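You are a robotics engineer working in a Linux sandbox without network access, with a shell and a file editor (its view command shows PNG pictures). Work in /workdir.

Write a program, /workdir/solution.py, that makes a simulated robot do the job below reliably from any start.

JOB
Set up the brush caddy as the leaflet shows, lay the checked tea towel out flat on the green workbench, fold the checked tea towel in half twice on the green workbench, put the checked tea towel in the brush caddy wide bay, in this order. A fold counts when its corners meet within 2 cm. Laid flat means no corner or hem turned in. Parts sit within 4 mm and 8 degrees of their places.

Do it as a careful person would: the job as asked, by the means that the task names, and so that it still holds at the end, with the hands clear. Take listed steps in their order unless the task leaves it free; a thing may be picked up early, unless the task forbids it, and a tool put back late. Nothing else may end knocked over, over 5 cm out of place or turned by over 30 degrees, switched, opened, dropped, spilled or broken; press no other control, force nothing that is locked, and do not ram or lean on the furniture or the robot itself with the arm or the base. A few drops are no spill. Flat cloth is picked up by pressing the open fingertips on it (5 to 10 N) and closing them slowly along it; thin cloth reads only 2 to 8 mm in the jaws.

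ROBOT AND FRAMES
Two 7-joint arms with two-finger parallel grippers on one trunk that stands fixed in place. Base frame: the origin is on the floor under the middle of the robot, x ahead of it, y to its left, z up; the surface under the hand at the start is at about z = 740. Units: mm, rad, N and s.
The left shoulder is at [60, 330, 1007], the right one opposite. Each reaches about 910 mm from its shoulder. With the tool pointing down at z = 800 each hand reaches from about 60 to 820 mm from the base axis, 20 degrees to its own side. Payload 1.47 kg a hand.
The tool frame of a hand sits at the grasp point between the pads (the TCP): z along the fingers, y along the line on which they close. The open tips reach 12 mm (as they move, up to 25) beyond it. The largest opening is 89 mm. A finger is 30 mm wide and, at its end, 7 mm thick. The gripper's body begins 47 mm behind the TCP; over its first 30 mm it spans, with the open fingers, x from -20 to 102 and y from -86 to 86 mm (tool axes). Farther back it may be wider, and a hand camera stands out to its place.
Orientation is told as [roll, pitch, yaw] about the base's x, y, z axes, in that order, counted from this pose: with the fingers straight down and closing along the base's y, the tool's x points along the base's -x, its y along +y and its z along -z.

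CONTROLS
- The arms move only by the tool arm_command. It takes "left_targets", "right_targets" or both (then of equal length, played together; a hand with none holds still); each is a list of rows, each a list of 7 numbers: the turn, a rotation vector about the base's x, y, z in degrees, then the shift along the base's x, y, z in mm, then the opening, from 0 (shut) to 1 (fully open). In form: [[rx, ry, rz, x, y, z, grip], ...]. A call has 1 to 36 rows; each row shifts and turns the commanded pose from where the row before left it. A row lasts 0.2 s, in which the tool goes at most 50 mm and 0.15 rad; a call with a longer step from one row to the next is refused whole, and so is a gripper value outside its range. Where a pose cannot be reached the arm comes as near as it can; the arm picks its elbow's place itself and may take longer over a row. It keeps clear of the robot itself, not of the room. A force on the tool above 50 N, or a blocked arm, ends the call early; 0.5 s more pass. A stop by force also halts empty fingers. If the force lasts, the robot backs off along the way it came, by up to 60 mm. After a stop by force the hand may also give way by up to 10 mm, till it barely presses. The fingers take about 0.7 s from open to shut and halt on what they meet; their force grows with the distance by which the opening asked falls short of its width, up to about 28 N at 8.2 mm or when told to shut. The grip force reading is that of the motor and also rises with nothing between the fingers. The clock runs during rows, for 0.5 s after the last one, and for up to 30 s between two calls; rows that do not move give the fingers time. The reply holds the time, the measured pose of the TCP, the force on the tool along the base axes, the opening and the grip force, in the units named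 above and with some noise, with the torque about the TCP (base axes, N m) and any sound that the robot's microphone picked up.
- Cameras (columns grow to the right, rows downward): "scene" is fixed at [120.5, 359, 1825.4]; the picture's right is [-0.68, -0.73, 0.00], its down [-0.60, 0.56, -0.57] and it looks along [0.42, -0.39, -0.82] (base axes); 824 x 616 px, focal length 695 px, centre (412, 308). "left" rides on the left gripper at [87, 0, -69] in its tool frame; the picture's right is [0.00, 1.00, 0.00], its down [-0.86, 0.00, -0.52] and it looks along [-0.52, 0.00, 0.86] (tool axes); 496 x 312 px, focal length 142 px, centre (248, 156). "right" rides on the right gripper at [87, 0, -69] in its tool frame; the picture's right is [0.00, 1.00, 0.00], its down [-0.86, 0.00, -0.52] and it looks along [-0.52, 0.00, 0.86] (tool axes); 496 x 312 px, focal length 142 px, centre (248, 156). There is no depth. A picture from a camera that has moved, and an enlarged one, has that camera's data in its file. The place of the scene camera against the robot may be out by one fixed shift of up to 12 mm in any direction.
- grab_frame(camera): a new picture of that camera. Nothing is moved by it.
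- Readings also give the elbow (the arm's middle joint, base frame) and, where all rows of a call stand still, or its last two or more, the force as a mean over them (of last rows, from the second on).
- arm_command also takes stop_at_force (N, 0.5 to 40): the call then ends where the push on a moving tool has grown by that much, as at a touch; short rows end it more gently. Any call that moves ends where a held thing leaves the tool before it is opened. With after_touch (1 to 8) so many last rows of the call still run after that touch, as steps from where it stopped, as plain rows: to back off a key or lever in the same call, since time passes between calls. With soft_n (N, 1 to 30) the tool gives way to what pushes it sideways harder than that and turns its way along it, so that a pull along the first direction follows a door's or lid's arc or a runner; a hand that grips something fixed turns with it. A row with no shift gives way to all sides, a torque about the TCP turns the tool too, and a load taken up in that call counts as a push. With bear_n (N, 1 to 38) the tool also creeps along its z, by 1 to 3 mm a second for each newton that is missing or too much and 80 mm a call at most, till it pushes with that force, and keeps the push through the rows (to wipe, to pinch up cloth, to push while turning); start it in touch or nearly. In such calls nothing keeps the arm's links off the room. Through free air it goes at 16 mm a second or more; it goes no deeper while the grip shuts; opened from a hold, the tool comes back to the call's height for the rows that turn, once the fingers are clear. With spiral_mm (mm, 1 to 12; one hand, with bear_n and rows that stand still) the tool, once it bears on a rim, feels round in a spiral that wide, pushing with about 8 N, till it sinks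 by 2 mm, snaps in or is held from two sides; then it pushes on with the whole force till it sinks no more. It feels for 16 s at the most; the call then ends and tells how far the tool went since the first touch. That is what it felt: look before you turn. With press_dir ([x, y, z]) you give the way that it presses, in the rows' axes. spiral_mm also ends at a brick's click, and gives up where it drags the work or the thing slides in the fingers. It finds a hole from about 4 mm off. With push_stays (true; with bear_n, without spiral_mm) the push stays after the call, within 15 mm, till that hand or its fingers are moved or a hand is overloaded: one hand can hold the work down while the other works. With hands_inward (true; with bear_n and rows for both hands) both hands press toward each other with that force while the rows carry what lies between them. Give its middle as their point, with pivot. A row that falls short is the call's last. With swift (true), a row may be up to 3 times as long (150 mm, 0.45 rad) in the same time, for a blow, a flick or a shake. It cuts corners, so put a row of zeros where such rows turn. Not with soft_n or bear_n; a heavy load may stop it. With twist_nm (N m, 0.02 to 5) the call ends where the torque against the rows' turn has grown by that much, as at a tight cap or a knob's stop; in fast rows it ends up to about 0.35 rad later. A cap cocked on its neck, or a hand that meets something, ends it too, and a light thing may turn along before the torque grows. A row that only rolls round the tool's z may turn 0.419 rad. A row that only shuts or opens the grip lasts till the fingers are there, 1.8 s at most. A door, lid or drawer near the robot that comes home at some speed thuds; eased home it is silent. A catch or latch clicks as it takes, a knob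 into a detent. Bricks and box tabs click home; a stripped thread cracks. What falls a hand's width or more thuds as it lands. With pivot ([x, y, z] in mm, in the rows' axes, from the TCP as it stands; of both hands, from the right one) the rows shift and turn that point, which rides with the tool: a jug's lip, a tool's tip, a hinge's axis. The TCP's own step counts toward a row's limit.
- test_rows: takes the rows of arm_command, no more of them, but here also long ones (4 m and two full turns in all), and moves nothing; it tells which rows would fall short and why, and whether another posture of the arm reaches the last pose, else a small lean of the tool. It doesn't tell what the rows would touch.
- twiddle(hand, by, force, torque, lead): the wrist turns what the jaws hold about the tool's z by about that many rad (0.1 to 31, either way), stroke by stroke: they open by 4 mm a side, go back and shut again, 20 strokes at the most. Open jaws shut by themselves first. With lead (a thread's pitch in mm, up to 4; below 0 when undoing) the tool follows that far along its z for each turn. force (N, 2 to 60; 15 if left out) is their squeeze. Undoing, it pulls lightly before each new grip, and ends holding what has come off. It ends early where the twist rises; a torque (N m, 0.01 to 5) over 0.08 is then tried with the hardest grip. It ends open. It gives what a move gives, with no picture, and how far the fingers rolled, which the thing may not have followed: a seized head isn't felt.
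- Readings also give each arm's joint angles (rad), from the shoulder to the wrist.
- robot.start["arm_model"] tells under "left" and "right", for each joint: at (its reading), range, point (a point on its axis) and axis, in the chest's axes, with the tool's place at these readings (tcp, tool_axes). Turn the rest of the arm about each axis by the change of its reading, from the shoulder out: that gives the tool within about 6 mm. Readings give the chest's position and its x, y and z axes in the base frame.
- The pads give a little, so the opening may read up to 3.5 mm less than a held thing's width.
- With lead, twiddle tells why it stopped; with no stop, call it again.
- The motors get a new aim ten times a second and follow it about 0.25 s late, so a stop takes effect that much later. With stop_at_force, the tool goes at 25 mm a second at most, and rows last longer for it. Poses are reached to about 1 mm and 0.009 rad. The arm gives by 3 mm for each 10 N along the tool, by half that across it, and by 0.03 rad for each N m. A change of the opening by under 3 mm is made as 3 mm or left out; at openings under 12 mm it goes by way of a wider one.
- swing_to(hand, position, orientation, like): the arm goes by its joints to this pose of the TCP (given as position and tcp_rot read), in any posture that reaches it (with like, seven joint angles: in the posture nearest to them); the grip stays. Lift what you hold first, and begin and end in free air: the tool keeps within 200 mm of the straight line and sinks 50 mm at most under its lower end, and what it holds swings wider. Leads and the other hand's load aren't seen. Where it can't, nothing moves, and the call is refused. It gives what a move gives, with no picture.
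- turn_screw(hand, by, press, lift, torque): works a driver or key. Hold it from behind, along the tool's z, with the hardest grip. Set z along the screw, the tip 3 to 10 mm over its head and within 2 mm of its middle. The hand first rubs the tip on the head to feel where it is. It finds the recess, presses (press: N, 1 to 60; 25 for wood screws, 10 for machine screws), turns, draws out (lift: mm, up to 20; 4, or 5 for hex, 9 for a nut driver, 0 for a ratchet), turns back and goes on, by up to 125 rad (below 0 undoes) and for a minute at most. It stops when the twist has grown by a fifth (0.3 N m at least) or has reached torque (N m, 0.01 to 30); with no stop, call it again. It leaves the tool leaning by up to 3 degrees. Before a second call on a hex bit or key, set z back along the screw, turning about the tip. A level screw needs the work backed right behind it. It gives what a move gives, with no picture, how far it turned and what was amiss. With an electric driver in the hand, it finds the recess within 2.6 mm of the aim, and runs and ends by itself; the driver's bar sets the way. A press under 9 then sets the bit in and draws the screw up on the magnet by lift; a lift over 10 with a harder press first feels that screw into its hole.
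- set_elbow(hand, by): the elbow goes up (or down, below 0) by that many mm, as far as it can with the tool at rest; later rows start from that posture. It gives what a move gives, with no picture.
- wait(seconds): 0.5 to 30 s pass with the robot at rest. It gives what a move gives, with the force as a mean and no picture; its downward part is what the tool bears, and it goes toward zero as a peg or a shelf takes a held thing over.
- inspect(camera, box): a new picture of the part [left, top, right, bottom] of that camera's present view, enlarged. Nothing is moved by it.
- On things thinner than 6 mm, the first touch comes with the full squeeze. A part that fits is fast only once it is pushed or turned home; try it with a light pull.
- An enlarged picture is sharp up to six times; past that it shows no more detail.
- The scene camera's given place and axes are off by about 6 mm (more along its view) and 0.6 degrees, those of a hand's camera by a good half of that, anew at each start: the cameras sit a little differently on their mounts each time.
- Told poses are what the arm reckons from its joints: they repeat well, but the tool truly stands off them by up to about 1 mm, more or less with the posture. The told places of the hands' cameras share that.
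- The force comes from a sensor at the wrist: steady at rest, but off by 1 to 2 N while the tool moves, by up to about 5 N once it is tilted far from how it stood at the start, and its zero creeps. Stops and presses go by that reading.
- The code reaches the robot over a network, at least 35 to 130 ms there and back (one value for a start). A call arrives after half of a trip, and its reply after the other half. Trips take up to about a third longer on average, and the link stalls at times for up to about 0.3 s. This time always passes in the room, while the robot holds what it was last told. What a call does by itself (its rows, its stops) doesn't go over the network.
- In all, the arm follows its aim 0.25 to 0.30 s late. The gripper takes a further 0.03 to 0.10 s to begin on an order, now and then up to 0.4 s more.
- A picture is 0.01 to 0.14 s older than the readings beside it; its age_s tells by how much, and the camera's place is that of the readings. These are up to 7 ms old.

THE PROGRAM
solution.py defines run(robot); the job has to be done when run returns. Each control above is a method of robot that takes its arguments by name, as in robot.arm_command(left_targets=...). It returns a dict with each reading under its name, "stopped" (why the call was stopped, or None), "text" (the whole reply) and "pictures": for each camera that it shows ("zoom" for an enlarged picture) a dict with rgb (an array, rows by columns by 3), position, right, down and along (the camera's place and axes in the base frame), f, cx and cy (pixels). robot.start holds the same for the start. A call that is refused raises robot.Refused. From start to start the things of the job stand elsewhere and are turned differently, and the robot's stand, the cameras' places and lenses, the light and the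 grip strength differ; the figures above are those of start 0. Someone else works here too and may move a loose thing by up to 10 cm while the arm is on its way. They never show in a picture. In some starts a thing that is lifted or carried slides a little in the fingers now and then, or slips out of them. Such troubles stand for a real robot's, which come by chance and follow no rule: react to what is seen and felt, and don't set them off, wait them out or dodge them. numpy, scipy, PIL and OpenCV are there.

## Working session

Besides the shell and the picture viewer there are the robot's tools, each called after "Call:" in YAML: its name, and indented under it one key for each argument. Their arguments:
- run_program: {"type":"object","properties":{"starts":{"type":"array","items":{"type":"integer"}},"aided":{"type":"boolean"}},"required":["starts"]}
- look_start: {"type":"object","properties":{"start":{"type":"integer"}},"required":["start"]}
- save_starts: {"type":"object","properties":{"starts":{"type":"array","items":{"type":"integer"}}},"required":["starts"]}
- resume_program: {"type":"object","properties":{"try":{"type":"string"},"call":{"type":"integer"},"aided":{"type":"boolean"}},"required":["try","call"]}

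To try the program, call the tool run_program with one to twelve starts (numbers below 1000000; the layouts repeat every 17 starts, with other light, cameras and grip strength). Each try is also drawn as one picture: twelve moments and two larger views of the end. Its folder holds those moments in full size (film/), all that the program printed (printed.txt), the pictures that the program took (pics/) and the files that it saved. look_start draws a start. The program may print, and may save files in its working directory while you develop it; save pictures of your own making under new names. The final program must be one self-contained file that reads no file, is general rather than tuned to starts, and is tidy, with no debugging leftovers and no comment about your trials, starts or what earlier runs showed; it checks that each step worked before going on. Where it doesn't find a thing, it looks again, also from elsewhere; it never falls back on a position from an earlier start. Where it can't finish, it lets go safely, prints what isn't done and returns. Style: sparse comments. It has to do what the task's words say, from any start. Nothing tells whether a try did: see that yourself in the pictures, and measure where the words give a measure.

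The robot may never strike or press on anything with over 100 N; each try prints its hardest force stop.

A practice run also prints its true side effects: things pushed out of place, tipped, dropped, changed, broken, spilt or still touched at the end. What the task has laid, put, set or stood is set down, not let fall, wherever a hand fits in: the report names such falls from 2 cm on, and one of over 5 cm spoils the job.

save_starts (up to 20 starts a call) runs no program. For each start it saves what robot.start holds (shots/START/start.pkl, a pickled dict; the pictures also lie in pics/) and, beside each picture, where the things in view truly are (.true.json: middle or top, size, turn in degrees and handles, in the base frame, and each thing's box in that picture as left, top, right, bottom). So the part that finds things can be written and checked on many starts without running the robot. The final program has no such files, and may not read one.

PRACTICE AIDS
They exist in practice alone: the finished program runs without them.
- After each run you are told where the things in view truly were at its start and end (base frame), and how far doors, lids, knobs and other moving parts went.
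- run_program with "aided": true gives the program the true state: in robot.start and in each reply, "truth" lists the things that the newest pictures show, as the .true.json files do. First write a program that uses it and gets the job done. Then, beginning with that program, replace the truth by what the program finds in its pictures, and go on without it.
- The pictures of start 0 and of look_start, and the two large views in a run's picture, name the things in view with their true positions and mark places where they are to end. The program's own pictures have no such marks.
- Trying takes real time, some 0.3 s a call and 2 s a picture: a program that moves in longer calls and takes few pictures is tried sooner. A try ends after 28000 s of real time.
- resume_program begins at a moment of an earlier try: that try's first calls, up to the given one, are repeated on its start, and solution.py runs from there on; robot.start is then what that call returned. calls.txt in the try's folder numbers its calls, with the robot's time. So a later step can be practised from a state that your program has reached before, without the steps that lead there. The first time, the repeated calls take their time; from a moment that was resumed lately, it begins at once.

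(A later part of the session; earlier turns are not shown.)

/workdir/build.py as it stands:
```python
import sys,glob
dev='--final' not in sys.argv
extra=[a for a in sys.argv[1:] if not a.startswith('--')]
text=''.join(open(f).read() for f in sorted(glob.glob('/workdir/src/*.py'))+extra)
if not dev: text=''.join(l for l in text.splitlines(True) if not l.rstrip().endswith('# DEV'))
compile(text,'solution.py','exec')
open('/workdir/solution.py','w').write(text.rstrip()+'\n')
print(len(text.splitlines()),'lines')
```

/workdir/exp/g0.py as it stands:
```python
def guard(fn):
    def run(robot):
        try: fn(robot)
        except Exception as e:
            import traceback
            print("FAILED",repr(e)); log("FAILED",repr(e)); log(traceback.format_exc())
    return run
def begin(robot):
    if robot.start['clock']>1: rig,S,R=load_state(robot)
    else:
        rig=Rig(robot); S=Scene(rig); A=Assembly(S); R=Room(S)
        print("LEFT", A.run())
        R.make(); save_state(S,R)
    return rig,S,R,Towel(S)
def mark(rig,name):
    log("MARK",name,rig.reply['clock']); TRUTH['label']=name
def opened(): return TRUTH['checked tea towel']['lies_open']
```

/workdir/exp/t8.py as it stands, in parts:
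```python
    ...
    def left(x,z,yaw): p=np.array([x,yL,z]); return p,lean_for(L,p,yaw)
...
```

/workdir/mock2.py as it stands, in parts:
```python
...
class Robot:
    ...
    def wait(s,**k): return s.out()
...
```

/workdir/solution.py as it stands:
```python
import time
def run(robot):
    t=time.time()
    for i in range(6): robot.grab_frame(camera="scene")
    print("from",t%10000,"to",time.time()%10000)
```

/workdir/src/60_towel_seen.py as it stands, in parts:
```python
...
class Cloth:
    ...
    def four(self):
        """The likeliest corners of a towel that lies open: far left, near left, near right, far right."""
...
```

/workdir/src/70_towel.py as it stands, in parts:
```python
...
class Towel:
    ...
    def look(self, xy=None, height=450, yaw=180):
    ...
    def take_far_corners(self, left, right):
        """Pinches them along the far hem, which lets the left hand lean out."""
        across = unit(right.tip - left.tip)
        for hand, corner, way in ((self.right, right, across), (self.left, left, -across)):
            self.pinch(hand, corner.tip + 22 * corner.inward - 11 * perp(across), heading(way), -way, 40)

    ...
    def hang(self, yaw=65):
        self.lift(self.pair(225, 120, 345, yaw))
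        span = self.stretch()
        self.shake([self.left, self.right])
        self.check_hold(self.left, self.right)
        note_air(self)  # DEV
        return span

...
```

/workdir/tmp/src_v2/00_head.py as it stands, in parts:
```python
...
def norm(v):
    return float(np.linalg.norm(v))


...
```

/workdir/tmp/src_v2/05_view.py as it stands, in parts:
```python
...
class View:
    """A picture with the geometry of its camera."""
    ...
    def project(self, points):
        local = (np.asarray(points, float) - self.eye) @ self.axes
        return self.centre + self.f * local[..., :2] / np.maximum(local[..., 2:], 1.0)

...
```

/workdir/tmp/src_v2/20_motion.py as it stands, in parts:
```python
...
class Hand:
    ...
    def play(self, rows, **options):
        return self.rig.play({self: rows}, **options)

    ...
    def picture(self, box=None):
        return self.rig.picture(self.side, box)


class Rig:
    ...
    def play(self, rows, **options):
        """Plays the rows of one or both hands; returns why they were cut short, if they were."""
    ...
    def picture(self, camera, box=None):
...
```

View /workdir/tmp/m.png

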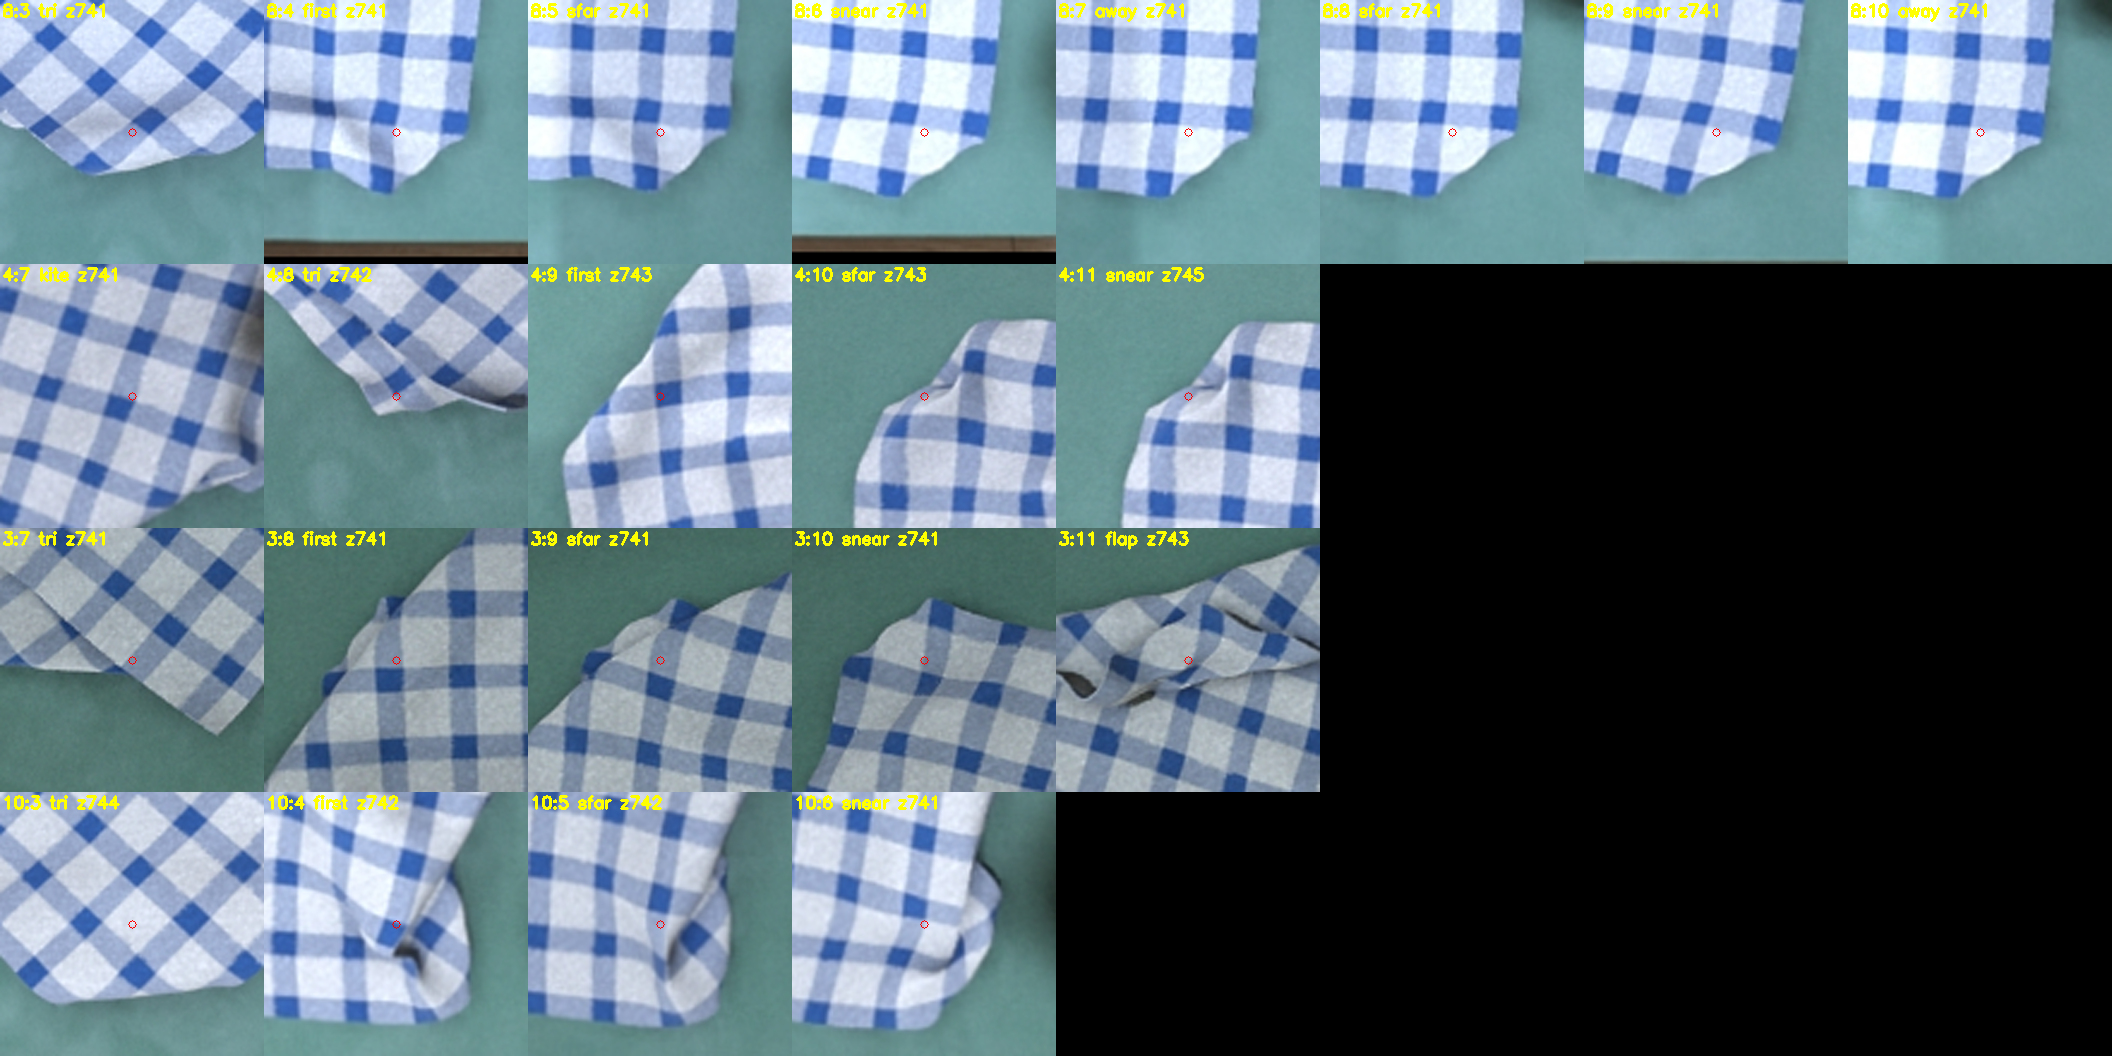

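```bash
cd /workdir; cat src/30_seen.py src/40_vantage.py src/45_scene.py src/57_room.py
```

```text
# ---------------------------------------------------------------- colours and searching

COLOURS = ("blue", "yellow", "red", "green", "pale", "brown", "bench", "wood", "busy")


def chroma(rgb):
    """Greenness and blueness, which hardly change with the light."""
    r, g, b = np.moveaxis(np.log(rgb + 6), -1, 0)
    return g - (r + b) / 2, b - r


def bench_cast(views):
    green, blue = chroma(np.concatenate([view.smooth[::4, ::4] for view in views]))
    bench = (green > 0.6 * np.percentile(green, 75)) & (blue > -0.5)
    return np.array([np.median(green[bench]), np.median(blue[bench])])


def colours(view):
    """How much each pixel looks like each of COLOURS; they are judged against the colour of the bench."""
    if "colours" not in view.maps:
        g, b = (channel - cast for channel, cast in zip(chroma(view.smooth), view.lens.cast))
        warm = expit((-g - 0.08) / 0.02) * expit((g + 0.3) / 0.03)
        lush = expit((g - 0.12 * b - 0.085) / 0.02)
        grey = view.smooth.mean(-1)
        busy = cv2.blur(np.abs(grey - cv2.blur(grey, (5, 5))), (5, 5)) / view.level.mean(-1)
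        view.maps["colours"] = np.float32(np.dstack([
            expit((b - 2 * g - 0.45) / 0.08),
            expit((g + 0.02) / 0.04) * expit((-b - 1.05) / 0.1),
            expit((-g - 0.33) / 0.035) * expit((-b - 0.9) / 0.1),
            lush * expit((b + 0.85) / 0.08),
            warm * expit((b + 0.88) / 0.05) * expit(-b / 0.08),
            warm * expit((-b - 0.82) / 0.05),
            (1 - lush) * expit((g + 0.085) / 0.015) * expit((0.6 - np.abs(b)) / 0.08),
            warm * expit((-b - 0.1) / 0.08),
            np.minimum(busy / 0.12, 1)]))
    return view.maps["colours"]


class Space:
    """Level sections through the room: the colours that several pictures agree on at each point."""
    STEP = 3.0

    def __init__(self, views, low, high):
        self.views, self.low, self.levels = views, np.array(low, float), {}
        self.xy = np.stack(np.meshgrid(*(np.arange(a, b, self.STEP) for a, b in zip(low, high)), indexing="ij"), -1)
        self.allowed = np.ones(self.xy.shape[:2], bool)

    def within(self, allowed):
        space = copy.copy(self)
        space.allowed = self.allowed & allowed
        return space

    def level(self, z):
        z = round(z / 4) * 4
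        if z not in self.levels:
            points = np.dstack([self.xy, np.full(self.xy.shape[:2], z)])
            total, count = np.zeros(points.shape[:2] + (len(COLOURS),), np.float32), np.zeros(points.shape[:2])
            for view in self.views:
                pixels = view.project(points)
                seen = view.inside(pixels)
                total[seen] += lookup(colours(view), pixels[seen])
                count += seen
            self.levels[z] = np.moveaxis(total / np.float32(np.maximum(count, 1.2))[..., None], -1, 0).copy()
        return self.levels[z]

    def match(self, groups, yaws, count=1, apart=20.0):
        """The best places (score, x, y, yaw) for groups of samples (colour, points); "not " turns a colour round."""
        shape = np.array(self.xy.shape[:2])
        best, best_yaw = np.zeros(shape, np.float32), np.zeros(shape)
        for yaw in yaws:
            score = np.float32(self.allowed)
            for colour, points in groups:
                total = np.zeros(shape, np.float32)
                for point in np.asarray(points, float) @ turn(UP, yaw).T:
                    shift = np.round(point[:2] / self.STEP).astype(int)
                    a, b = np.maximum(shift, 0), np.maximum(np.minimum(shape + shift, shape), np.maximum(shift, 0))
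                    c, d = a - shift, b - shift
                    section = self.level(point[2])[COLOURS.index(colour.split()[-1])]
                    total[c[0]:d[0], c[1]:d[1]] += section[a[0]:b[0], a[1]:b[1]]
                score *= 1 - total / len(points) if colour.startswith("not ") else total / len(points)
            best_yaw[score > best] = yaw
            best = np.maximum(best, score)
        found = []
        for _ in range(count):
            k = np.unravel_index(best.argmax(), best.shape)
            found.append((float(best[k]), *self.xy[k], best_yaw[k]))
            best[np.linalg.norm(self.xy - self.xy[k], axis=-1) < apart] = 0
        return found


def grid(us, vs, zs):
    return np.stack(np.meshgrid(us, vs, zs), -1).reshape(-1, 3).astype(float)


def circle(radius, z, n=8):
    return ring(z * UP, radius, n)[0]


# ---------------------------------------------------------------- taking pictures

CAMERA_AXES = np.array([[0.0, 1, 0], [-0.857, 0, -0.515], [-0.515, 0, 0.857]])
CRUISE = BENCH + 225


def zoom(hand, points, margin=25.0):
    """An enlarged picture that holds the points."""
    whole = hand.rig.robot.start["pictures"][hand.side]
    size = np.array(whole["rgb"].shape[1::-1])
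    local = ((np.array(points) - hand.p) @ hand.R - CAMERA) @ CAMERA_AXES.T
    depth = np.maximum(local[:, 2:], 30)
    pixels, room = size / 2 + whole["f"] * local[:, :2] / depth, margin * whole["f"] / depth
    low, high = (pixels - room).min(0), (pixels + room).max(0)
    box = size * np.clip(((high - low) / size).max(), 0.2, 1)
    corner = np.clip((low + high - box) / 2, 0, size - box)
    return hand.picture([*corner, *(corner + box)])


def panorama(hand):
    """Four pictures that cover what the fingers leave free."""
    return [hand.picture([u, v, u + 149, v + 94]) for u in (100, 247) for v in (0, 90)]


def eye_at(eye, R):
    return np.asarray(eye, float) - R @ CAMERA, R


def look_down(hand, target, distance, yaw, slant=0):
    """Takes the camera over the target, slanted as little from the given slant as its reach needs."""
    axis = at(-perp(direction(hand.bearing(target))), 0)
    for angle in sorted(range(-30, 55, 6), key=lambda a: abs(a - slant)):
        lean = turn(axis, angle)
        p, R = eye_at(target + lean @ UP * distance, lean @ tool(yaw, -10))
        p[2] = max(p[2], CRUISE)
        if hand.reaches(p, R):
            return hand.travel(p, R)
    raise Failed("the camera cannot get there")


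def calibrate(hand, caddy, far_views):
    """Learns how the camera sits from pictures of the caddy's holes and pegs; returns the caddy."""
    lens, rims = hand.lens, joined(Caddy.HOLE_RIMS, Caddy.PEG_RIMS)
    target, views, marks = caddy.point([95, 0, 25]), [], []
    for off, slant in ((90, 0), (180, 0), (180, 24), (270, 0)):
        look_down(hand, target, 260, hand.bearing(target) + off, slant)
        views.append(zoom(hand, caddy.point(grid([45, 150], [-90, 90], 25)), 8))
        x = slide(views[-1:], lambda x, view: Caddy(*x).carry(rims), np.r_[caddy.xy, caddy.yaw], 14)
        marks.append(views[-1].project(Caddy(*x).point(rims[0])))

    def contours(x, view):
        lens.error = x[4:]
        return Caddy(*x[:4]).carry(rims)

    def misses(x):
        shapes = [contours(x, view)[0] for view in views]
        return np.r_[np.ravel([view.project(points) - mark for view, points, mark in zip(views, shapes, marks)]) / 15,
                     (x - guess) / spread]

    guess = np.r_[caddy.xy, caddy.yaw, 0, lens.error]
    spread = np.r_[20, 20, 5, 1, [0.006] * 3, [3.5] * 3]
    x, _ = refine(views, contours, least_squares(misses, guess, x_scale=spread).x, spread, (3, 3, 2, 1.2))
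    x, _ = refine(views + far_views, contours, x, spread, (4, 3, 2, 1.2))
    x, share = refine(views, contours, x, spread / 1000, (1.2,))
    log("CAL", hand.side, x[:4], np.degrees(x[4:7]) * 10, x[7:], share)  # DEV
    lens.error = x[4:] if share > 0.6 else guess[4:]
    if share <= 0.6:
        raise Failed("the caddy is not where it was seen")
    return Caddy(*x[:4])


# ---------------------------------------------------------------- the scene

class Scene:
    """Where the things are, as last seen."""
    LOW, HIGH = (170, -680), (900, 380)

    def __init__(self, rig):
        self.rig = rig
        self.caddy = self.board = self.leaflet = self.heap = None
        self.front = self.left_edge = None
        self.loose, self.doubted = [], []
        self.calibrated = set()
        self.surveys = 0

    def park(self, hand):
        p = hand.chain.shoulder + [300, np.sign(hand.chain.shoulder[1]) * 110, 90]
        if norm(hand.p - p) > 20:
            hand.move(hand.leaning(at(hand.p, max(hand.p[2], CRUISE)), hand.R, hand.p))
            hand.travel(p, tool(hand.bearing(p) + 180))

    def use(self, hand):
        self.park(self.rig.left if hand is self.rig.right else self.rig.right)
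        return hand

    def wide_views(self):
        """Pictures of the bench from several places, a little different each time."""
        left, right = self.rig.left, self.rig.right
        jog = at(35 * direction(137 * self.surveys), 0) * (self.surveys > 0)
        self.surveys += 1
        views = {left: [], right: []}
        TRUTH["tag"] = "wide"  # DEV
        for hand, eye, R in ((left, (520, 130, 470), tool(180, -15)), (right, (470, -330, 470), tool(180, -13)),
                             (right, (520, -330, 470), tool(180, -42)), (right, (290, -70, 400), tool(-20, 10))):
            self.use(hand).travel(*hand.leaning(*eye_at(eye + BENCH * UP + jog, R), eye + BENCH * UP))
            views[hand] += panorama(hand) if R[2, 2] < -0.9 else [hand.picture([100, 0, 396, 186])]
        TRUTH["tag"] = ""  # DEV
        for hand in views:
            hand.lens.cast = bench_cast(views[hand])
        return views

    def find(self, kind, space, least):
        fits = [(score, *thing.fitted(space.views)) for score, thing in kind.candidates(space, 3) if score > least]
        if not fits:
            return None
        score, thing, share = max(fits, key=lambda fit: fit[0] * (fit[2] + 0.1))
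        log("FIND", kind.__name__, score, share, thing.xy, thing.yaw)  # DEV
        return thing

    def survey(self):
        """Finds everything but the small parts; returns what it saw."""
        views = self.wide_views()
        every = sum(views.values(), [])
        self.caddy = self.find(Caddy, Space(every, self.LOW, self.HIGH), 0.2)
        if self.caddy is None:
            raise Failed("the caddy is not to be seen")
        for hand in (self.rig.right, self.rig.left):
            if hand not in self.calibrated:
                self.caddy = calibrate(self.use(hand), self.caddy, views[hand])
                self.calibrated.add(hand)
        space = self.on_bench(Space(every, self.LOW, self.HIGH))
        self.caddy = self.caddy.fitted(every, 2.0, 1.0, 0.3)[0] if self.surveys > 1 else self.caddy
        self.board = self.find(Board, space.within(~self.caddy.covers(space.xy, 30)), 0.12) or self.board
        behind = (self.board or self.caddy).xy[0] + 50
        self.leaflet = self.find(Leaflet, Space(every, (behind, -800), (1000, 330)), 0.3) or self.leaflet
        plan = Plan(views[self.rig.right][:4], (220, -750), (730, 50), BENCH + 10)
        self.heap = Cloth(plan, ~np.any([thing.covers(plan.xy, 12) for thing in self.furniture()], 0))
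        return space

    def on_bench(self, space):
        """Finds the bench's front and left edges; returns the space over it."""
        labels, _ = ndimage.label(ndimage.binary_opening(space.level(BENCH)[COLOURS.index("bench")] > 0.5, iterations=4))
        sizes = np.bincount(labels.ravel())
        sizes[0] = 0
        x, y = space.xy[sizes[labels] > sizes.max() / 8].T
        self.front, self.left_edge = np.percentile(x, 0.3) + 1, np.percentile(y, 99.7) - 3
        log("BENCH", self.front, self.left_edge)  # DEV
        return space.within((space.xy[..., 0] > self.front) & (space.xy[..., 1] < self.left_edge))

    def furniture(self):
        return [thing for thing in (self.caddy, self.board, self.leaflet) if thing]

    def obstacles(self):
        """The blocks of the furniture, with the caddy set up."""
        return np.array([b for thing in self.furniture() + [part.standing(self.caddy, foot) for part, foot, _ in STEPS]
                         for b in thing.blocks()])

    def floor(self, point):
        for thing in (self.caddy, self.board):
            if thing and thing.covers(point):
                return BENCH + thing.SOLID[0][4]
        return BENCH

    def settled(self, rod):
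        """The rod set level on what is under it, if it is nearly so."""
        axis = UP if rod.upright else at(rod.axis, 0)
        level = rod.placed(rod.centre + (self.floor(rod.centre) - rod.floor) * UP, axis)
        return level if norm(level.centre - rod.centre) < 8 and norm(level.axis - rod.axis) < 0.15 else rod

    def is_doubted(self, part):
        return any(norm(centre - part.centre) < 8 for centre in self.doubted)

    def find_parts(self, space, kind, count, taken):
        """The likeliest parts of a kind that are not where other things are."""
        if kind is HANDLE:
            handle = self.find(Handle, space, 0.1)
            if handle:
                handle.rise = self.floor(handle.centre) - BENCH
            return [handle.fitted(space.views, 2.0)[0]] if handle else []
        hidden = (35 if kind.length > 100 else 0, 0)
        fits = [rod.fitted(space.views, hidden=hidden if rod.upright else (0, 0)) for rod in kind.candidates(space, count + 2)]
        found = []
        for rod, sure in sorted(fits, key=lambda fit: self.is_doubted(fit[0]) - fit[1]):
            printed = self.leaflet and self.leaflet.covers(rod.centre, -5)
            others = np.array([b for other in found + taken for b in other.blocks()]).reshape(-1, 9)
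            if sure > 0.15 and not printed and clearance(np.linspace(rod.foot, rod.head, 9), others) > 0:
                found.append(self.settled(rod))
                log("PART", kind.name, sure, rod.centre, rod.axis * 100, true_miss(found[-1]))  # DEV
        return found[:count]

    def blocks(self, things):
        """The obstacles that the furniture, the towel and the given things make."""
        blocks = [b for thing in self.furniture() + things for b in thing.blocks()]
        if self.heap.found:
            inside = ndimage.distance_transform_edt(self.heap.mask)[::12, ::12]
            for xy, depth in zip(self.heap.plan.xy[::12, ::12][inside > 4], inside[inside > 4]):
                if all(clearance(at(xy, BENCH)[None], np.array(rod.blocks())) > 8 for rod in self.loose if not rod.upright):
                    blocks.append(block(xy, (0, 0), BENCH + min(depth, 35), radius=4))
        return np.array(blocks)


# ---------------------------------------------------------------- making room

class Room:
    """Slides the caddy and the board to the left, to make room for the towel, and back again."""
    SIDE = -190.0
    # Where each is gripped, the tool's yaw against its own and the width between the fingers.
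    HOLDS = {"caddy": ((-153, 0, 14 + TIP), 90, 4), "board": ((-50, 14, 16 + TIP), 180, 34)}

    def __init__(self, scene):
        self.scene = scene
        self.moved = dict.fromkeys(self.HOLDS, 0.0)

    def find(self, name):
        scene = self.scene
        for _ in range(3):
            thing, hand = getattr(scene, name), scene.use(scene.rig.right)
            if thing:
                look_down(hand, thing.point([0, 0, 0]), 330, hand.bearing(thing.xy) + 180)
                view = close_view(hand, thing.point(grid([-155, 155], [-80, 80], 20)), 20)
                seen, share = thing.fitted([view], 8.0, 2.0, 0.5)
                log("ROOM", name, share, seen.xy, seen.yaw, seen.xy - thing.xy)  # DEV
                if share > 0.28:
                    setattr(scene, name, seen)
                    return seen
            scene.survey()
        raise Failed(f"the {name} is not to be seen")

    def slide(self, name, thing, by):
        local, yaw, width = self.HOLDS[name]
        p = thing.point(local)
        poses = [(hand, tool(thing.yaw + yaw + flip)) for hand in self.scene.rig.hands.values() for flip in (0, 180)]
        others = np.array([b for other in self.scene.furniture() if other is not thing for b in other.blocks()]
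                          + [block(self.scene.caddy.point([95, 0, 0]), (55, 95), BENCH + 155, self.scene.caddy.yaw)])
        poses = [(hand, R) for hand, R in poses if abs(wrap(split_pose(R)[1] - hand.bearing(p))) > 35
                 and all(hand.reaches(p + shift, R) for shift in ([0, by, 0], [0, by, 150], [0, 0, 150], [0, 0, 0]))]
        if not poses:
            raise Failed(f"the {name} is out of reach")
        hand, R = max(poses, key=lambda pose: min(clearance(p + gripper(width + 20) @ pose[1].T, others), 30)
                      - abs(norm(p[:2] - pose[0].chain.shoulder[:2]) - 450) / 20)
        self.scene.use(hand).move(hand.leaning(at(hand.p, max(hand.p[2], CRUISE)), hand.R, hand.p), grip=width + 20)
        hand.travel(*hand.leaning(at(p, CRUISE), R, p))
        hand.move((p + 40 * UP, R))
        if not hand.move(p, stop_at_force=4):
            hand.set_grip(max(width - 9, 0))
            if width - 4 < hand.opening < width + 4:
                hand.shift([0, by, 0], speed=12)
                self.moved[name] += hand.p[1] - p[1]
                thing.xy = thing.xy + (hand.p - p)[:2]
            hand.set_grip(width + 20, 2)
        hand.move(hand.p + 50 * UP, hand.leaning(at(hand.p, CRUISE), R, hand.p))

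    def arrange(self, wanted):
        for name in self.HOLDS:
            for _ in range(4):
                thing = self.find(name)
                by = wanted(name, thing)
                if abs(by) < 12:
                    break
                self.slide(name, thing, by)
            else:
                raise Failed(f"the {name} does not move")

    def make(self):
        def wanted(name, thing):
            u, v, du, dv, _ = thing.SOLID[0]
            ys = thing.point(grid([-du, du], [-dv, dv], 0))[:, 1]
            return max(min(self.SIDE + 50 * (name == "caddy") - ys.min(), self.scene.left_edge - 8 - ys.max()), 0)

        self.arrange(wanted)

    def restore(self):
        self.arrange(lambda name, thing: -self.moved[name])
```

```bash
cd /workdir; cat src/50_grasp.py src/55_assembly.py; awk '$2>615 && $2<626' runs/049_start8/calls.txt
```

```text
# ---------------------------------------------------------------- planning grasps

SPARE = 12.0
HOVER = 48.0


def gripper_parts(opening):
    """Points on the two fingers, on the body and wrist, and on the camera, in the tool frame."""
    half = opening / 2
    profile = np.vstack([[(half, TIP), (half + 7, TIP), (half + 7, 14), (half + 13, 12), (half + 13, 0)],
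                         np.linspace((half + 13, -18), (52 + 0.43 * opening, -40 - 0.26 * opening), 6)])
    fingers = [np.array([(x, side * y, z) for x in (-15, -5, 5, 15) for y, z in profile]) for side in (-1, 1)]
    across = np.linspace(-53, 53, 10)
    body = np.vstack([grid(np.linspace(-28, 28, 6), across, -47), grid([-31, 31], across, -59),
                      grid([-38, 38], across, np.arange(-71, -140, -13)), *[circle(50, z, 20) for z in range(-150, -250, -16)]])
    camera = np.vstack([grid(np.linspace(38, 102, 7), np.linspace(-25, 25, 5), -55), grid(102, [-25, -12, 0, 12, 25], [-70, -85])])
    return *fingers, body, camera


def gripper(opening):
    return np.vstack(gripper_parts(opening))


def close_view(hand, points, margin=25.0):
    """An enlarged picture that holds the points, less what the gripper itself hides."""
    *fingers, body, _ = gripper_parts(hand.opening)
    own = [finger[finger[:, 2] > -35] for finger in fingers] + [body[body[:, 2] > -60]]
    return zoom(hand, points, margin).without([hand.p + part @ hand.R.T for part in own])


def clearance(points, blocks):
    """The least distance between a set of points and the blocks."""
    offset = points[..., None, :2] - blocks[:, :2]
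    ahead = offset[..., 0] * blocks[:, 4] + offset[..., 1] * blocks[:, 5]
    along = np.abs(ahead) - blocks[:, 2]
    across = np.abs(offset[..., 1] * blocks[:, 4] - offset[..., 0] * blocks[:, 5]) - blocks[:, 3]
    flat = np.hypot(np.maximum(along, 0), np.maximum(across, 0)) + np.minimum(np.maximum(along, across), 0) - blocks[:, 6]
    over = (points[..., None, 2] - blocks[:, 7] - ahead * blocks[:, 8]) / np.hypot(1, blocks[:, 8])
    gaps = np.where((flat > 0) & (over > 0), np.hypot(flat, over), np.maximum(flat, over))
    return gaps.min((-1, -2), initial=100)


def posed(points, poses):
    return np.array([p + points @ R.T for p, R in poses])


def carry(hand, goal, blocks, load=np.zeros((0, 3))):
    """Up, across and down to a pose, as low as the things on the way allow."""
    points, best = np.vstack([gripper(hand.opening if len(load) else hand.grip), load]), None
    foot = load[np.argmin(load @ hand.R[2])] if len(load) else np.zeros(3)
    for z in np.arange(BENCH + 110, BENCH + 330, 20):
        tops = [(p, R) if p[2] >= z else hand.leaning(at(p, z), R, at(p, z) + R @ foot) for p, R in ((hand.p, hand.R), goal)]
        across = hand.path(*tops, speed=15, spin=5)[len(hand.path(tops[0], speed=15, spin=5)) - 1:]
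        gap = clearance(posed(points, across), blocks[blocks[:, 7] > z - 190]).min()
        if best is None or gap > best[0] + 1:
            best = gap, tops
        if gap > 14:
            break
    log("CARRY", z, best[0])  # DEV
    if norm(best[1][0][0] - hand.p) > 2:
        hand.move(best[1][0])
    hand.travel(*best[1][1])
    hand.move(goal, speed=30)


def stances(thing, hold, blocks, picking=False):
    """The poses with which the open gripper can have a hold on a thing, each with a cost, the roomiest first."""
    poses = [(thing.centre + frame @ hold[1], frame @ hold[2]) for frame in thing.frames()]
    points = posed(gripper(thing.width + SPARE), poses)
    near = np.linalg.norm(blocks[:, :2] - thing.centre[:2], axis=1) < 260 + blocks[:, 2:4].max(1)
    gaps = clearance(points, blocks[near & (blocks[:, 7] > max(thing.floor + 1, points[..., 2].min() - 11))])
    eyes = posed(CAMERA[None], poses) + HOVER * UP
    sights = clearance(eyes + (thing.centre + (thing.centre[2] - thing.floor) / 2 * UP - eyes) * np.linspace(0.2, 0.9, 12)[:, None],
                       blocks[near]) if picking else np.full(len(poses), 100)
    found = [(max(0, 11 - gap) ** 2 / 8 + 4 * (sight < 3), pose)
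             for gap, sight, pose, low in zip(gaps, sights, poses, points[..., 2].min(1))
             if gap > 2 and low > thing.floor + 2 and pose[1][2, 2] < (-0.68 if thing.upright else -0.5)]
    return sorted(found, key=lambda stance: stance[0])


def best_stance(hand, found, rise, blocks):
    """The cheapest of the stances that a hand can take and rise from."""
    def cost(stance):
        p, R = stance[1]
        return (stance[0] + ((norm(p[:2] - hand.chain.shoulder[:2]) - 470) / 170) ** 2
                + (wrap(split_pose(R)[1] - hand.bearing(p) + 180) / 140) ** 2)

    for stance in sorted(found, key=cost):
        p, R = stance[1]
        if abs(wrap(split_pose(R)[1] - hand.bearing(p))) < 12 or norm(p - 250 * R[:, 2] - hand.chain.shoulder) > 760:
            continue
        q = hand.chain.solve(p + rise * UP, R)
        q = hand.chain.solve(p, R) if q is not None else None
        if q is not None and abs(q[5]) > 0.25:
            joints = hand.chain.forward(q)[2]
            if clearance(np.linspace(joints[3], joints[5], 8), blocks) > 65:
                return cost(stance) + 10 * max(0, 0.7 - q[5]), stance[1]
    return np.inf, None


class Move:
    """Which hand takes a part where, and with what poses."""

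    def __init__(self, cost, hand, part, pick, goal, place):
        self.cost, self.hand, self.part, self.pick, self.goal, self.place = cost, hand, part, pick, goal, place

    def carried(self):
        """The part where the hand holds it now."""
        R = self.hand.R @ self.pick[1].T
        return self.part.moved(self.hand.p - R @ self.pick[0], R)

    def load(self):
        """Points on the held part, in the tool frame."""
        return (self.part.hull() - self.pick[0]) @ self.pick[1]


def plan_move(hands, part, goal, depth, blocks):
    """The cheapest way to take a part to a goal that is entered from depth above; None if there is none."""
    best = None
    for hold in sorted(part.holds(), key=lambda hold: hold[0]):
        if best and hold[0] + 1 > best.cost:
            break
        places = stances(goal, hold, blocks)
        picks = places and stances(part, hold, blocks, True)
        if not picks or best and hold[0] + picks[0][0] + places[0][0] + 1 > best.cost:
            continue
        for hand in hands:
            first, pick = best_stance(hand, picks, HOVER, blocks)
            second, place = best_stance(hand, places if pick else [], max(HOVER, depth + SPARE), blocks)
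            if place and (best is None or hold[0] + first + second < best.cost):
                best = Move(hold[0] + first + second, hand, part, pick, goal, place)
    return best


# ---------------------------------------------------------------- setting up the caddy

TRIES = 10
# The leaflet's steps: a part, the place of its foot in the caddy and how deep it goes in.
STEPS = ([(tube, (Caddy.PEGS, v, Caddy.FLOOR), 14) for tube, v in zip(TUBES, Caddy.ROW)]
         + [(brush, (Caddy.PEGS, v, Caddy.PEG_TOP), 61) for brush, v in zip(BRUSHES, Caddy.ROW)]
         + [(STICK, (Caddy.HOLES, v, Caddy.FLOOR), 20) for v in Caddy.ROW]
         + [(HANDLE, (Caddy.SLOT, 0, Caddy.FLOOR), 33)])


def shift_between(old, new):
    """The level motion (p, R) that takes a thing to where it is seen now."""
    swing = new.yaw - old.yaw if isinstance(old, Flat) else 0 if old.upright else heading(new.axis) - heading(old.axis)
    R = turn(UP, swing)
    a, b = (thing.point([0, 0, 0]) if isinstance(thing, Flat) else thing.head if thing.upright else thing.centre
            for thing in (old, new))
    return at(b - R @ a, 0), R


def shifted(pose, motion):
    return motion[0] + motion[1] @ pose[0], motion[1] @ pose[1]


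class Assembly:
    def __init__(self, scene):
        self.scene, self.hands = scene, list(scene.rig.hands.values())
        self.done = []
        self.load = None

    def seat(self, step):
        return step[0].standing(self.scene.caddy, step[1])

    def parts(self, but=None):
        return [self.seat(step) for step in self.done if step is not but] + [part for part in self.scene.loose if part is not but]

    def blocks(self, but=None):
        return self.scene.blocks(self.parts(but))

    def clear_view(self, view, thing, but):
        """The view less the other parts that stand in front of a thing."""
        distance = norm((thing.centre - view.eye)[:2])
        return view.without([part.hull() for part in self.parts(but) if 8 < norm((part.centre - thing.centre)[:2])
                             and norm((part.centre - view.eye)[:2]) < distance + 10])

    def take_stock(self):
        scene = self.scene
        space = scene.survey()
        kinds = [step[0] for step in STEPS if step not in self.done]
        scene.loose = []
        for kind in dict.fromkeys(kinds):
            scene.loose += scene.find_parts(space, kind, kinds.count(kind), self.parts())
        return len(scene.loose) == len(kinds)

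    def holds(self, hand, part):
        return part.width - 4.5 < hand.opening < part.width + 3

    def pick(self, move):
        """Grips a part where a close look shows it."""
        hand, part = self.scene.use(move.hand), move.part
        hand.grip = part.width + SPARE
        carry(hand, (move.pick[0] + HOVER * UP, move.pick[1]), self.blocks())
        TRUTH["tag"] = "pick"  # DEV
        view = self.clear_view(close_view(hand, part.hull()), part, part)
        if isinstance(part, Handle):
            seen, sure = part.fitted([view], 3.0, 1.0, 0.3)
        else:
            seen, sure = part.fitted([view], 7.0, 1.0, 0.3, (35 * (part.upright and part.length > 100), 0))
        log("PICK", part.name, sure, seen.centre - part.centre, seen.axis * 100, true_miss(seen))  # DEV
        note(kind="pick", part=part, seen=seen)  # DEV
        if sure < 0.2:
            if not self.scene.is_doubted(part):
                self.scene.doubted.append(part.centre)
                raise Failed(f"the {part.name} is no longer there")
            seen = part
        p, R = shifted(move.pick, shift_between(part, seen))
        hand.move((p + 32 * UP, R))
        if hand.move(p, stop_at_force=4):
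            hand.move(p + HOVER * UP)
            raise Failed(f"something is in the way of the {part.name}")
        hand.set_grip(max(part.width - 9, 0))
        if not self.holds(hand, part):
            self.let_go(hand, part)
            raise Failed(f"the fingers missed the {part.name}")
        self.load = move, (p, R)
        hand.move(p + HOVER * UP, speed=20)

    def let_go(self, hand, part):
        hand.set_grip(part.width + SPARE, 2)
        self.load = None
        hand.move(hand.p + HOVER * UP, speed=25)

    def put_back(self):
        move, (p, R) = self.load
        if self.holds(move.hand, move.part):
            carry(move.hand, (p + HOVER * UP, R), self.blocks(move.part), move.load())
            move.hand.move(p - 3 * UP, stop_at_force=8 if isinstance(move.part, Handle) else 3)
        self.let_go(move.hand, move.part)

    def pass_rim(self, hand, p):
        """Eases the handle past the rim; where an end lands on it, tries again a little toward the other end."""
        along, rim = at(direction(self.scene.caddy.yaw + 90), 0), p[2] + Caddy.RIM - Caddy.FLOOR
        step, free = 0.0, hand.moment
        for attempt in range(1, 11):
            for depth in (3, 6, 9):
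                landed = hand.move(at(hand.p, rim - depth), speed=1.5, stop_at_force=2.5) or norm(hand.moment - free) > 0.1
                log("MOMENT", depth, (hand.moment - free) * 100)  # DEV
                if landed:
                    break
            else:
                return
            on_jaws = hand.p[2] > rim + 7.5
            hand.shift(-0.8 * UP)
            pressed = hand.moment
            hand.shift(4 * UP)
            lever = np.cross(UP, pressed - hand.moment) @ along
            log("RIM", hand.p - p, pressed - hand.moment, lever)  # DEV
            if on_jaws:
                hand.shift(np.cross(UP, along) * 1.5 * attempt * (-1) ** attempt)
            else:
                step = -np.sign(lever) * (0.8 if lever * step > 0 else 1.4)
                hand.shift(step * along)

    def foot_error(self, hand, rod, view):
        """How far the foot of a held rod, whose height is known, has swung aside in the fingers."""
        points, tangents, signs = rod.contours(view, (0, 0), rod)
        pads, closing = hand.p + 14 * hand.R[:, 2], hand.R[:, 1]

        def moved(points, x):
            return pads + (points - pads) @ turn(closing, x[0]).T + x[1] * closing + x[2] * np.cross(closing, UP) + x[3] * UP

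        fits = [refine([view], lambda x, _: (moved(points, x), tangents, signs), [tilt, 0, 0, 0], [4, 2, 1.5, 0.7], (4, 3, 1.8, 1.2))
                for tilt in (0, -4, 4)]
        x, share = max(fits, key=lambda fit: fit[1] - 0.004 * abs(fit[0][0]))
        log("FOOT", x, share, moved(rod.foot, x) - rod.foot)  # DEV
        return at(moved(rod.foot, x) - rod.foot, 0) * (share > 0.5)

    def put(self, move, depth):
        hand, scene, held = move.hand, self.scene, move.part
        planned, slid = scene.caddy, 0.0
        carry(hand, (move.place[0] + (max(depth, 14) + SPARE + 4) * UP, move.place[1]), self.blocks(held), move.load())
        for attempt in range(5):
            if not self.holds(hand, held):
                raise Failed(f"the {held.name} slipped out")
            TRUTH["tag"] = "put"  # DEV
            now = move.carried().moved(-slid * UP, np.eye(3))
            view = close_view(hand, move.goal.hull() * [1, 1, 0] + (BENCH + 25) * UP, 65)
            caddy, share = scene.caddy.fitted([view.without([part.hull() for part in self.parts(held) + [now]])], 3.0, 0.6, 0.3)
            log("PUT", held.name, share, caddy.xy - scene.caddy.xy, caddy.yaw - scene.caddy.yaw, true_miss(now))  # DEV
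            note(kind="put", caddy=caddy, before=scene.caddy, nominal=now)  # DEV
            if share < 0.3:
                raise Failed("the caddy is no longer there")
            scene.caddy = caddy
            p, R = shifted(move.place, shift_between(planned, caddy))
            if attempt and isinstance(held, Rod):
                p -= self.foot_error(hand, now, view) + (0, 0, 2, -2, 0)[attempt] * np.cross(R[:, 1], UP)
            hand.move((at(p, min(hand.p[2], p[2] + depth + 10)), R))
            if isinstance(held, Handle):
                self.pass_rim(hand, p + slid * UP)
            if depth:
                hand.move(at(hand.p, p[2] + depth - 5), speed=2.5, stop_at_force=7) or hand.move(at(hand.p, p[2] - 6), stop_at_force=7)
            else:
                hand.move(p - 6 * UP, stop_at_force=3)
            log("SHORT", hand.p - p)  # DEV
            if depth and hand.p[2] - p[2] > 5:
                stuck = hand.p[2] - p[2] > depth - (13 if isinstance(held, Handle) else 2)
                if not stuck or attempt == 4:
                    hand.play([hand.row()] * 4, bear_n=10, press_dir=[0, 0, -1], **({"spiral_mm": 4} if stuck else {}))
                    log("PRESS", hand.p - p)  # DEV
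            short = hand.p[2] - p[2]
            if short < (max(depth - 4, 10) if isinstance(held, Rod) else 6):
                self.let_go(hand, held)
                return move.goal.moved(*shift_between(planned, caddy))
            if isinstance(held, Handle) and short < 20:
                hand.move(at(hand.p, p[2] + depth + 20), speed=15)
                break
            slid = float(np.clip(short - depth, 0, 12))
            hand.move(at(hand.p, p[2] + depth + slid + 6))
        raise Failed(f"the {held.name} does not go in")

    def is_home(self, hand, handle):
        """Presses on the handle's top, near each end, and feels whether it is down on the floor."""
        hand.grip = 0
        for _ in range(2):
            proud = []
            for u in (32, -32):
                p = handle.point([u, 0, 90 + TIP])
                R = tool(handle.yaw + 180 * (abs(wrap(handle.yaw - hand.yaw)) > 90))
                p, R = hand.leaning(p, R, p - TIP * UP, 70)
                carry(hand, (p + 25 * UP, R), self.blocks())
                hand.move(p - 6 * UP, stop_at_force=6)
                proud.append(hand.p[2] - p[2])
                hand.move(p + 70 * UP)
            log("PROUD", np.array(proud))  # DEV
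            if max(proud) < 4.5:
                return True
        return False

    def moves(self, part, step):
        """A way to its seat: straight there, or else by way of the bay, where it can be gripped anew."""
        caddy, blocks, seat, depth = self.scene.caddy, self.blocks(part), self.seat(step), step[2]
        direct = plan_move(self.hands, part, seat, depth, blocks)
        if direct or isinstance(part, Handle):
            return direct and (direct.cost, direct, depth)
        middle = caddy.point([Caddy.BAY, 0, Caddy.FLOOR])
        rests = [part.placed(middle + part.length / 2 * UP)]
        for yaw in (180, 270, 90, 225, 135) if not part.upright else ():
            axis = at(direction(caddy.yaw + yaw), 0)
            rests.append(part.placed(middle + part.radius * UP - (70 - part.length / 2) * axis, axis))
        for rest in rests:
            first = plan_move(self.hands, part, rest, 0, blocks)
            second = first and plan_move(self.hands, rest, seat, depth, blocks)
            if second:
                return 10 + first.cost + second.cost, first, 0
        return None

    def seated(self, views, step):
        seat = self.seat(step)
        views = [self.clear_view(view, seat, step) for view in views]
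        if isinstance(seat, Handle):
            seen, sure = seat.fitted(views, 2.0, 1.0, 4.0)
        else:
            seen, sure = seat.fitted(views, 3.0, 4.0, 4.0, (step[2] * (not seat.bore), 0))
        log("CHECK", seat.name, sure, seen.centre - seat.centre, seen.axis * 100, true_miss(seat))  # DEV
        note(kind="check", seat=seat, seen=seen)  # DEV
        return sure > 0.2 and norm(seen.centre - seat.centre) < 7 and abs(seen.centre[2] - seat.centre[2]) < 4

    def look_over(self, steps):
        """Keeps as done those of the steps whose parts are seen in their seats."""
        scene, views = self.scene, []
        hand, target = scene.use(scene.rig.right), scene.caddy.point([85, 0, 70])
        TRUTH["tag"] = "over"  # DEV
        for ahead in (-60, 90):
            look_down(hand, target + at(direction(scene.caddy.yaw) * ahead, 0), 300, hand.bearing(target) + 180)
            views.append(close_view(hand, scene.caddy.point(grid([30, 155], [-100, 100], [8, 120])), 10))
        self.done = steps
        scene.caddy = scene.caddy.fitted([view.without([part.hull() for part in self.parts()]) for view in views], 4.0, 1.5, 0.5)[0]
        self.done = [step for step in steps if self.seated(views, step)]

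    def do(self, step):
        scene = self.scene
        for _ in range(3):
            ways = [way for way in (self.moves(part, step) for part in scene.loose if part.name == step[0].name) if way]
            if not ways:
                raise Failed(f"no {step[0].name} is in sight and in reach")
            _, move, depth = min(ways, key=lambda way: way[0])
            log("MOVE", step[0].name, move.hand.side, move.cost, depth)  # DEV
            self.pick(move)
            rest = self.put(move, depth)
            scene.loose.remove(move.part)
            if isinstance(rest, Handle) and not self.is_home(move.hand, rest):
                raise Failed("the handle does not sit right")
            if depth:
                self.done.append(step)
                TRUTH["tag"] = "check"  # DEV
                if not self.seated([close_view(move.hand, self.seat(step).hull())], step):
                    self.look_over(self.done)
                if step not in self.done:
                    raise Failed(f"the {step[0].name} does not sit right")
                return
            scene.loose.append(rest)
        raise Failed(f"the {step[0].name} cannot be brought to its place")

    def run(self):
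        """Returns the names of the parts that are not in place."""
        tried = []
        for attempt in range(TRIES):
            try:
                if self.load:
                    self.put_back()
                if not self.take_stock():
                    if tried:
                        self.look_over(tried)
                    if not self.take_stock() and attempt < TRIES - 3:
                        raise Failed("not all parts are in sight")
                for step in STEPS:
                    if step not in self.done:
                        tried += [step] * (step not in tried)
                        self.do(step)
                self.look_over(self.done)
                if len(self.done) == len(STEPS):
                    break
            except Failed as trouble:
                log("TROUBLE", trouble)  # DEV
                print(f"Looking again: {trouble}.")
        return [step[0].name for step in STEPS if step not in self.done]


392 616.2 s arm_command
393 617.4 s arm_command
394 619.9 s arm_command
395 620.8 s arm_command
396 623.0 s arm_command
397 623.0 s inspect
398 623.0 s inspect
399 623.1 s inspect
400 623.1 s inspect
```

```bash
cd /workdir; cat > exp/h0.py <<'E'
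def corners(T,label=''):
    T.rig.picture("scene",[400,100,824,416]); t=TRUTH['checked tea towel']; C=np.array(t['own_corners'])
    print(label,C.astype(int).tolist(),t['lies_open'],np.linalg.norm(C-np.roll(C,-1,0),axis=1).round().tolist()); return C
def scene_zoom(T,p,half=70):
    v=View(T.rig.robot.start['pictures']['scene']) if 'pictures' in T.rig.robot.start and 'scene' in T.rig.robot.start['pictures'] else T.rig.picture('scene')
    u=v.project(np.array(p,float)); return T.rig.picture('scene',[u[0]-half,u[1]-half*.75,u[0]+half,u[1]+half*.75])
def whip(T,hands,by,times,hold=1):
    T.rig.play({h:[h.row(np.array(by)/2/hold)]*hold+([h.row(-np.array(by)/hold)]*hold+[h.row(np.array(by)/hold)]*hold)*times+[h.row(-np.array(by)/2/hold)]*hold+[h.row()]*5 for h in hands},swift=True)
E
cat > exp/h1.py <<'E'
@guard
def run(robot):
    rig,S,R,T=begin(robot)
    cl=T.look(); F=cl.four(); corners(T,'flat')
    T.take_far_corners(F[0],F[3]); span=T.hang(90); C=corners(T,'hang'); scene_zoom(T,C[3])
    both=[T.left,T.right]
    for by,hold in ((60,1),(120,1),(150,1),(200,2)):
        whip(T,both,[by,0,0],4,hold); rig.wait(1.5); C=corners(T,'whip %d %d'%(by,hold)); scene_zoom(T,C[3]); print(T.left.opening,T.right.opening)
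E
python3 build.py exp/g0.py exp/h0.py exp/h1.py
```

```text
2203 lines
```

Call:
resume_program:
  try: "049_start8"
  call: 396
  aided: true

```text
start 8: the program ran to its end; ended at 685 s after 47 calls; force stops 0; side effects: tea towel is still touched; picture: runs/052_start8/film.png
truly, at the start (base frame, mm): brush caddy middle [382.0, -82.0, 760.0], turned -86.0 degrees; caddy handle middle [631.0, -110.0, 791.0], turned -90.0 degrees; red tube middle [543.0, 17.0, 783.0], turned -90.0 degrees; red stencil brush middle [597.0, -33.0, 811.0], turned -90.0 degrees; paste stick middle [589.0, -85.0, 787.0], turned 156.0 degrees; yellow tube middle [543.0, -33.0, 783.0], turned -90.0 degrees; yellow stencil brush middle [597.0, 67.0, 811.0], turned -90.0 degrees; paste stick middle [553.0, -138.0, 787.0], turned -90.0 degrees; blue tube middle [703.0, 74.0, 754.0], turned -96.0 degrees; blue stencil brush middle [597.0, 17.0, 811.0], turned -90.0 degrees; paste stick middle [567.0, -261.0, 781.0], turned 5.0 degrees; checked tea towel middle [468.0, -439.0, 761.0], its own corners [[432.0, -319.0, 741.0], [421.0, -436.0, 741.0], [453.0, -550.0, 741.0], [480.0, -382.0, 742.0]], 20% lying open; green workbench top [648.0, -298.0, 740.0], turned -90.0 degrees; brush caddy wide bay top [379.0, -27.0, 748.0], turned -86.0 degrees; small yellow t-shirt middle [519.0, 437.0, 772.0], its own corners (two of the hem, then the upper outer ends) [[428.0, 407.0, 746.0], [515.0, 399.0, 742.0], [593.0, 366.0, 743.0], [487.0, 532.0, 741.0]], the middle of its top edge [608.0, 483.0, 747.0], 23% lying open; brush board middle [583.0, -58.0, 758.0], turned -90.0 degrees
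truly, at the end (base frame, mm): brush caddy middle [380.0, 19.0, 760.0], turned -87.0 degrees; caddy handle middle [382.0, -28.0, 793.0], turned -177.0 degrees; red tube middle [444.0, -55.0, 785.0], turned 137.0 degrees; red stencil brush middle [440.0, -55.0, 827.0], turned -75.0 degrees; paste stick middle [326.0, -108.0, 789.0], turned 81.0 degrees; yellow tube middle [384.0, -57.0, 785.0], turned -14.0 degrees; yellow stencil brush middle [382.0, -53.0, 827.0], turned -120.0 degrees; paste stick middle [448.0, -102.0, 789.0], turned -165.0 degrees; blue tube middle [324.0, -60.0, 785.0], turned -145.0 degrees; blue stencil brush middle [321.0, -57.0, 827.0], turned -106.0 degrees; paste stick middle [386.0, -106.0, 789.0], turned -85.0 degrees; checked tea towel middle [404.0, -390.0, 939.0], its own corners [[406.0, -540.0, 1049.0], [418.0, -259.0, 1044.0], [406.0, -237.0, 789.0], [415.0, -517.0, 796.0]], 7% lying open; green workbench top [648.0, -298.0, 740.0], turned -90.0 degrees; brush caddy wide bay top [377.0, 73.0, 748.0], turned -87.0 degrees
flat [[578, -568, 741], [599, -273, 741], [292, -243, 741], [292, -517, 741]] 0.98 [296.0, 308.0, 274.0, 291.0]
hang [[408, -538, 1046], [416, -253, 1041], [410, -234, 790], [414, -505, 804]] 0.07 [285.0, 252.0, 271.0, 244.0]
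whip 60 1 [[408, -538, 1046], [416, -253, 1041], [412, -233, 790], [415, -506, 803]] 0.07 [285.0, 252.0, 273.0, 245.0]
7.2 2.4
whip 120 1 [[410, -538, 1047], [416, -256, 1041], [416, -236, 790], [420, -510, 799]] 0.07 [282.0, 252.0, 274.0, 250.0]
7.2 2.4
whip 150 1 [[408, -539, 1048], [417, -258, 1043], [424, -236, 789], [419, -516, 796]] 0.07 [281.0, 255.0, 280.0, 253.0]
3.1 2.4
whip 200 2 [[406, -540, 1049], [418, -259, 1044], [425, -238, 790], [417, -518, 797]] 0.07 [281.0, 255.0, 280.0, 253.0]
3.1 2.4
```

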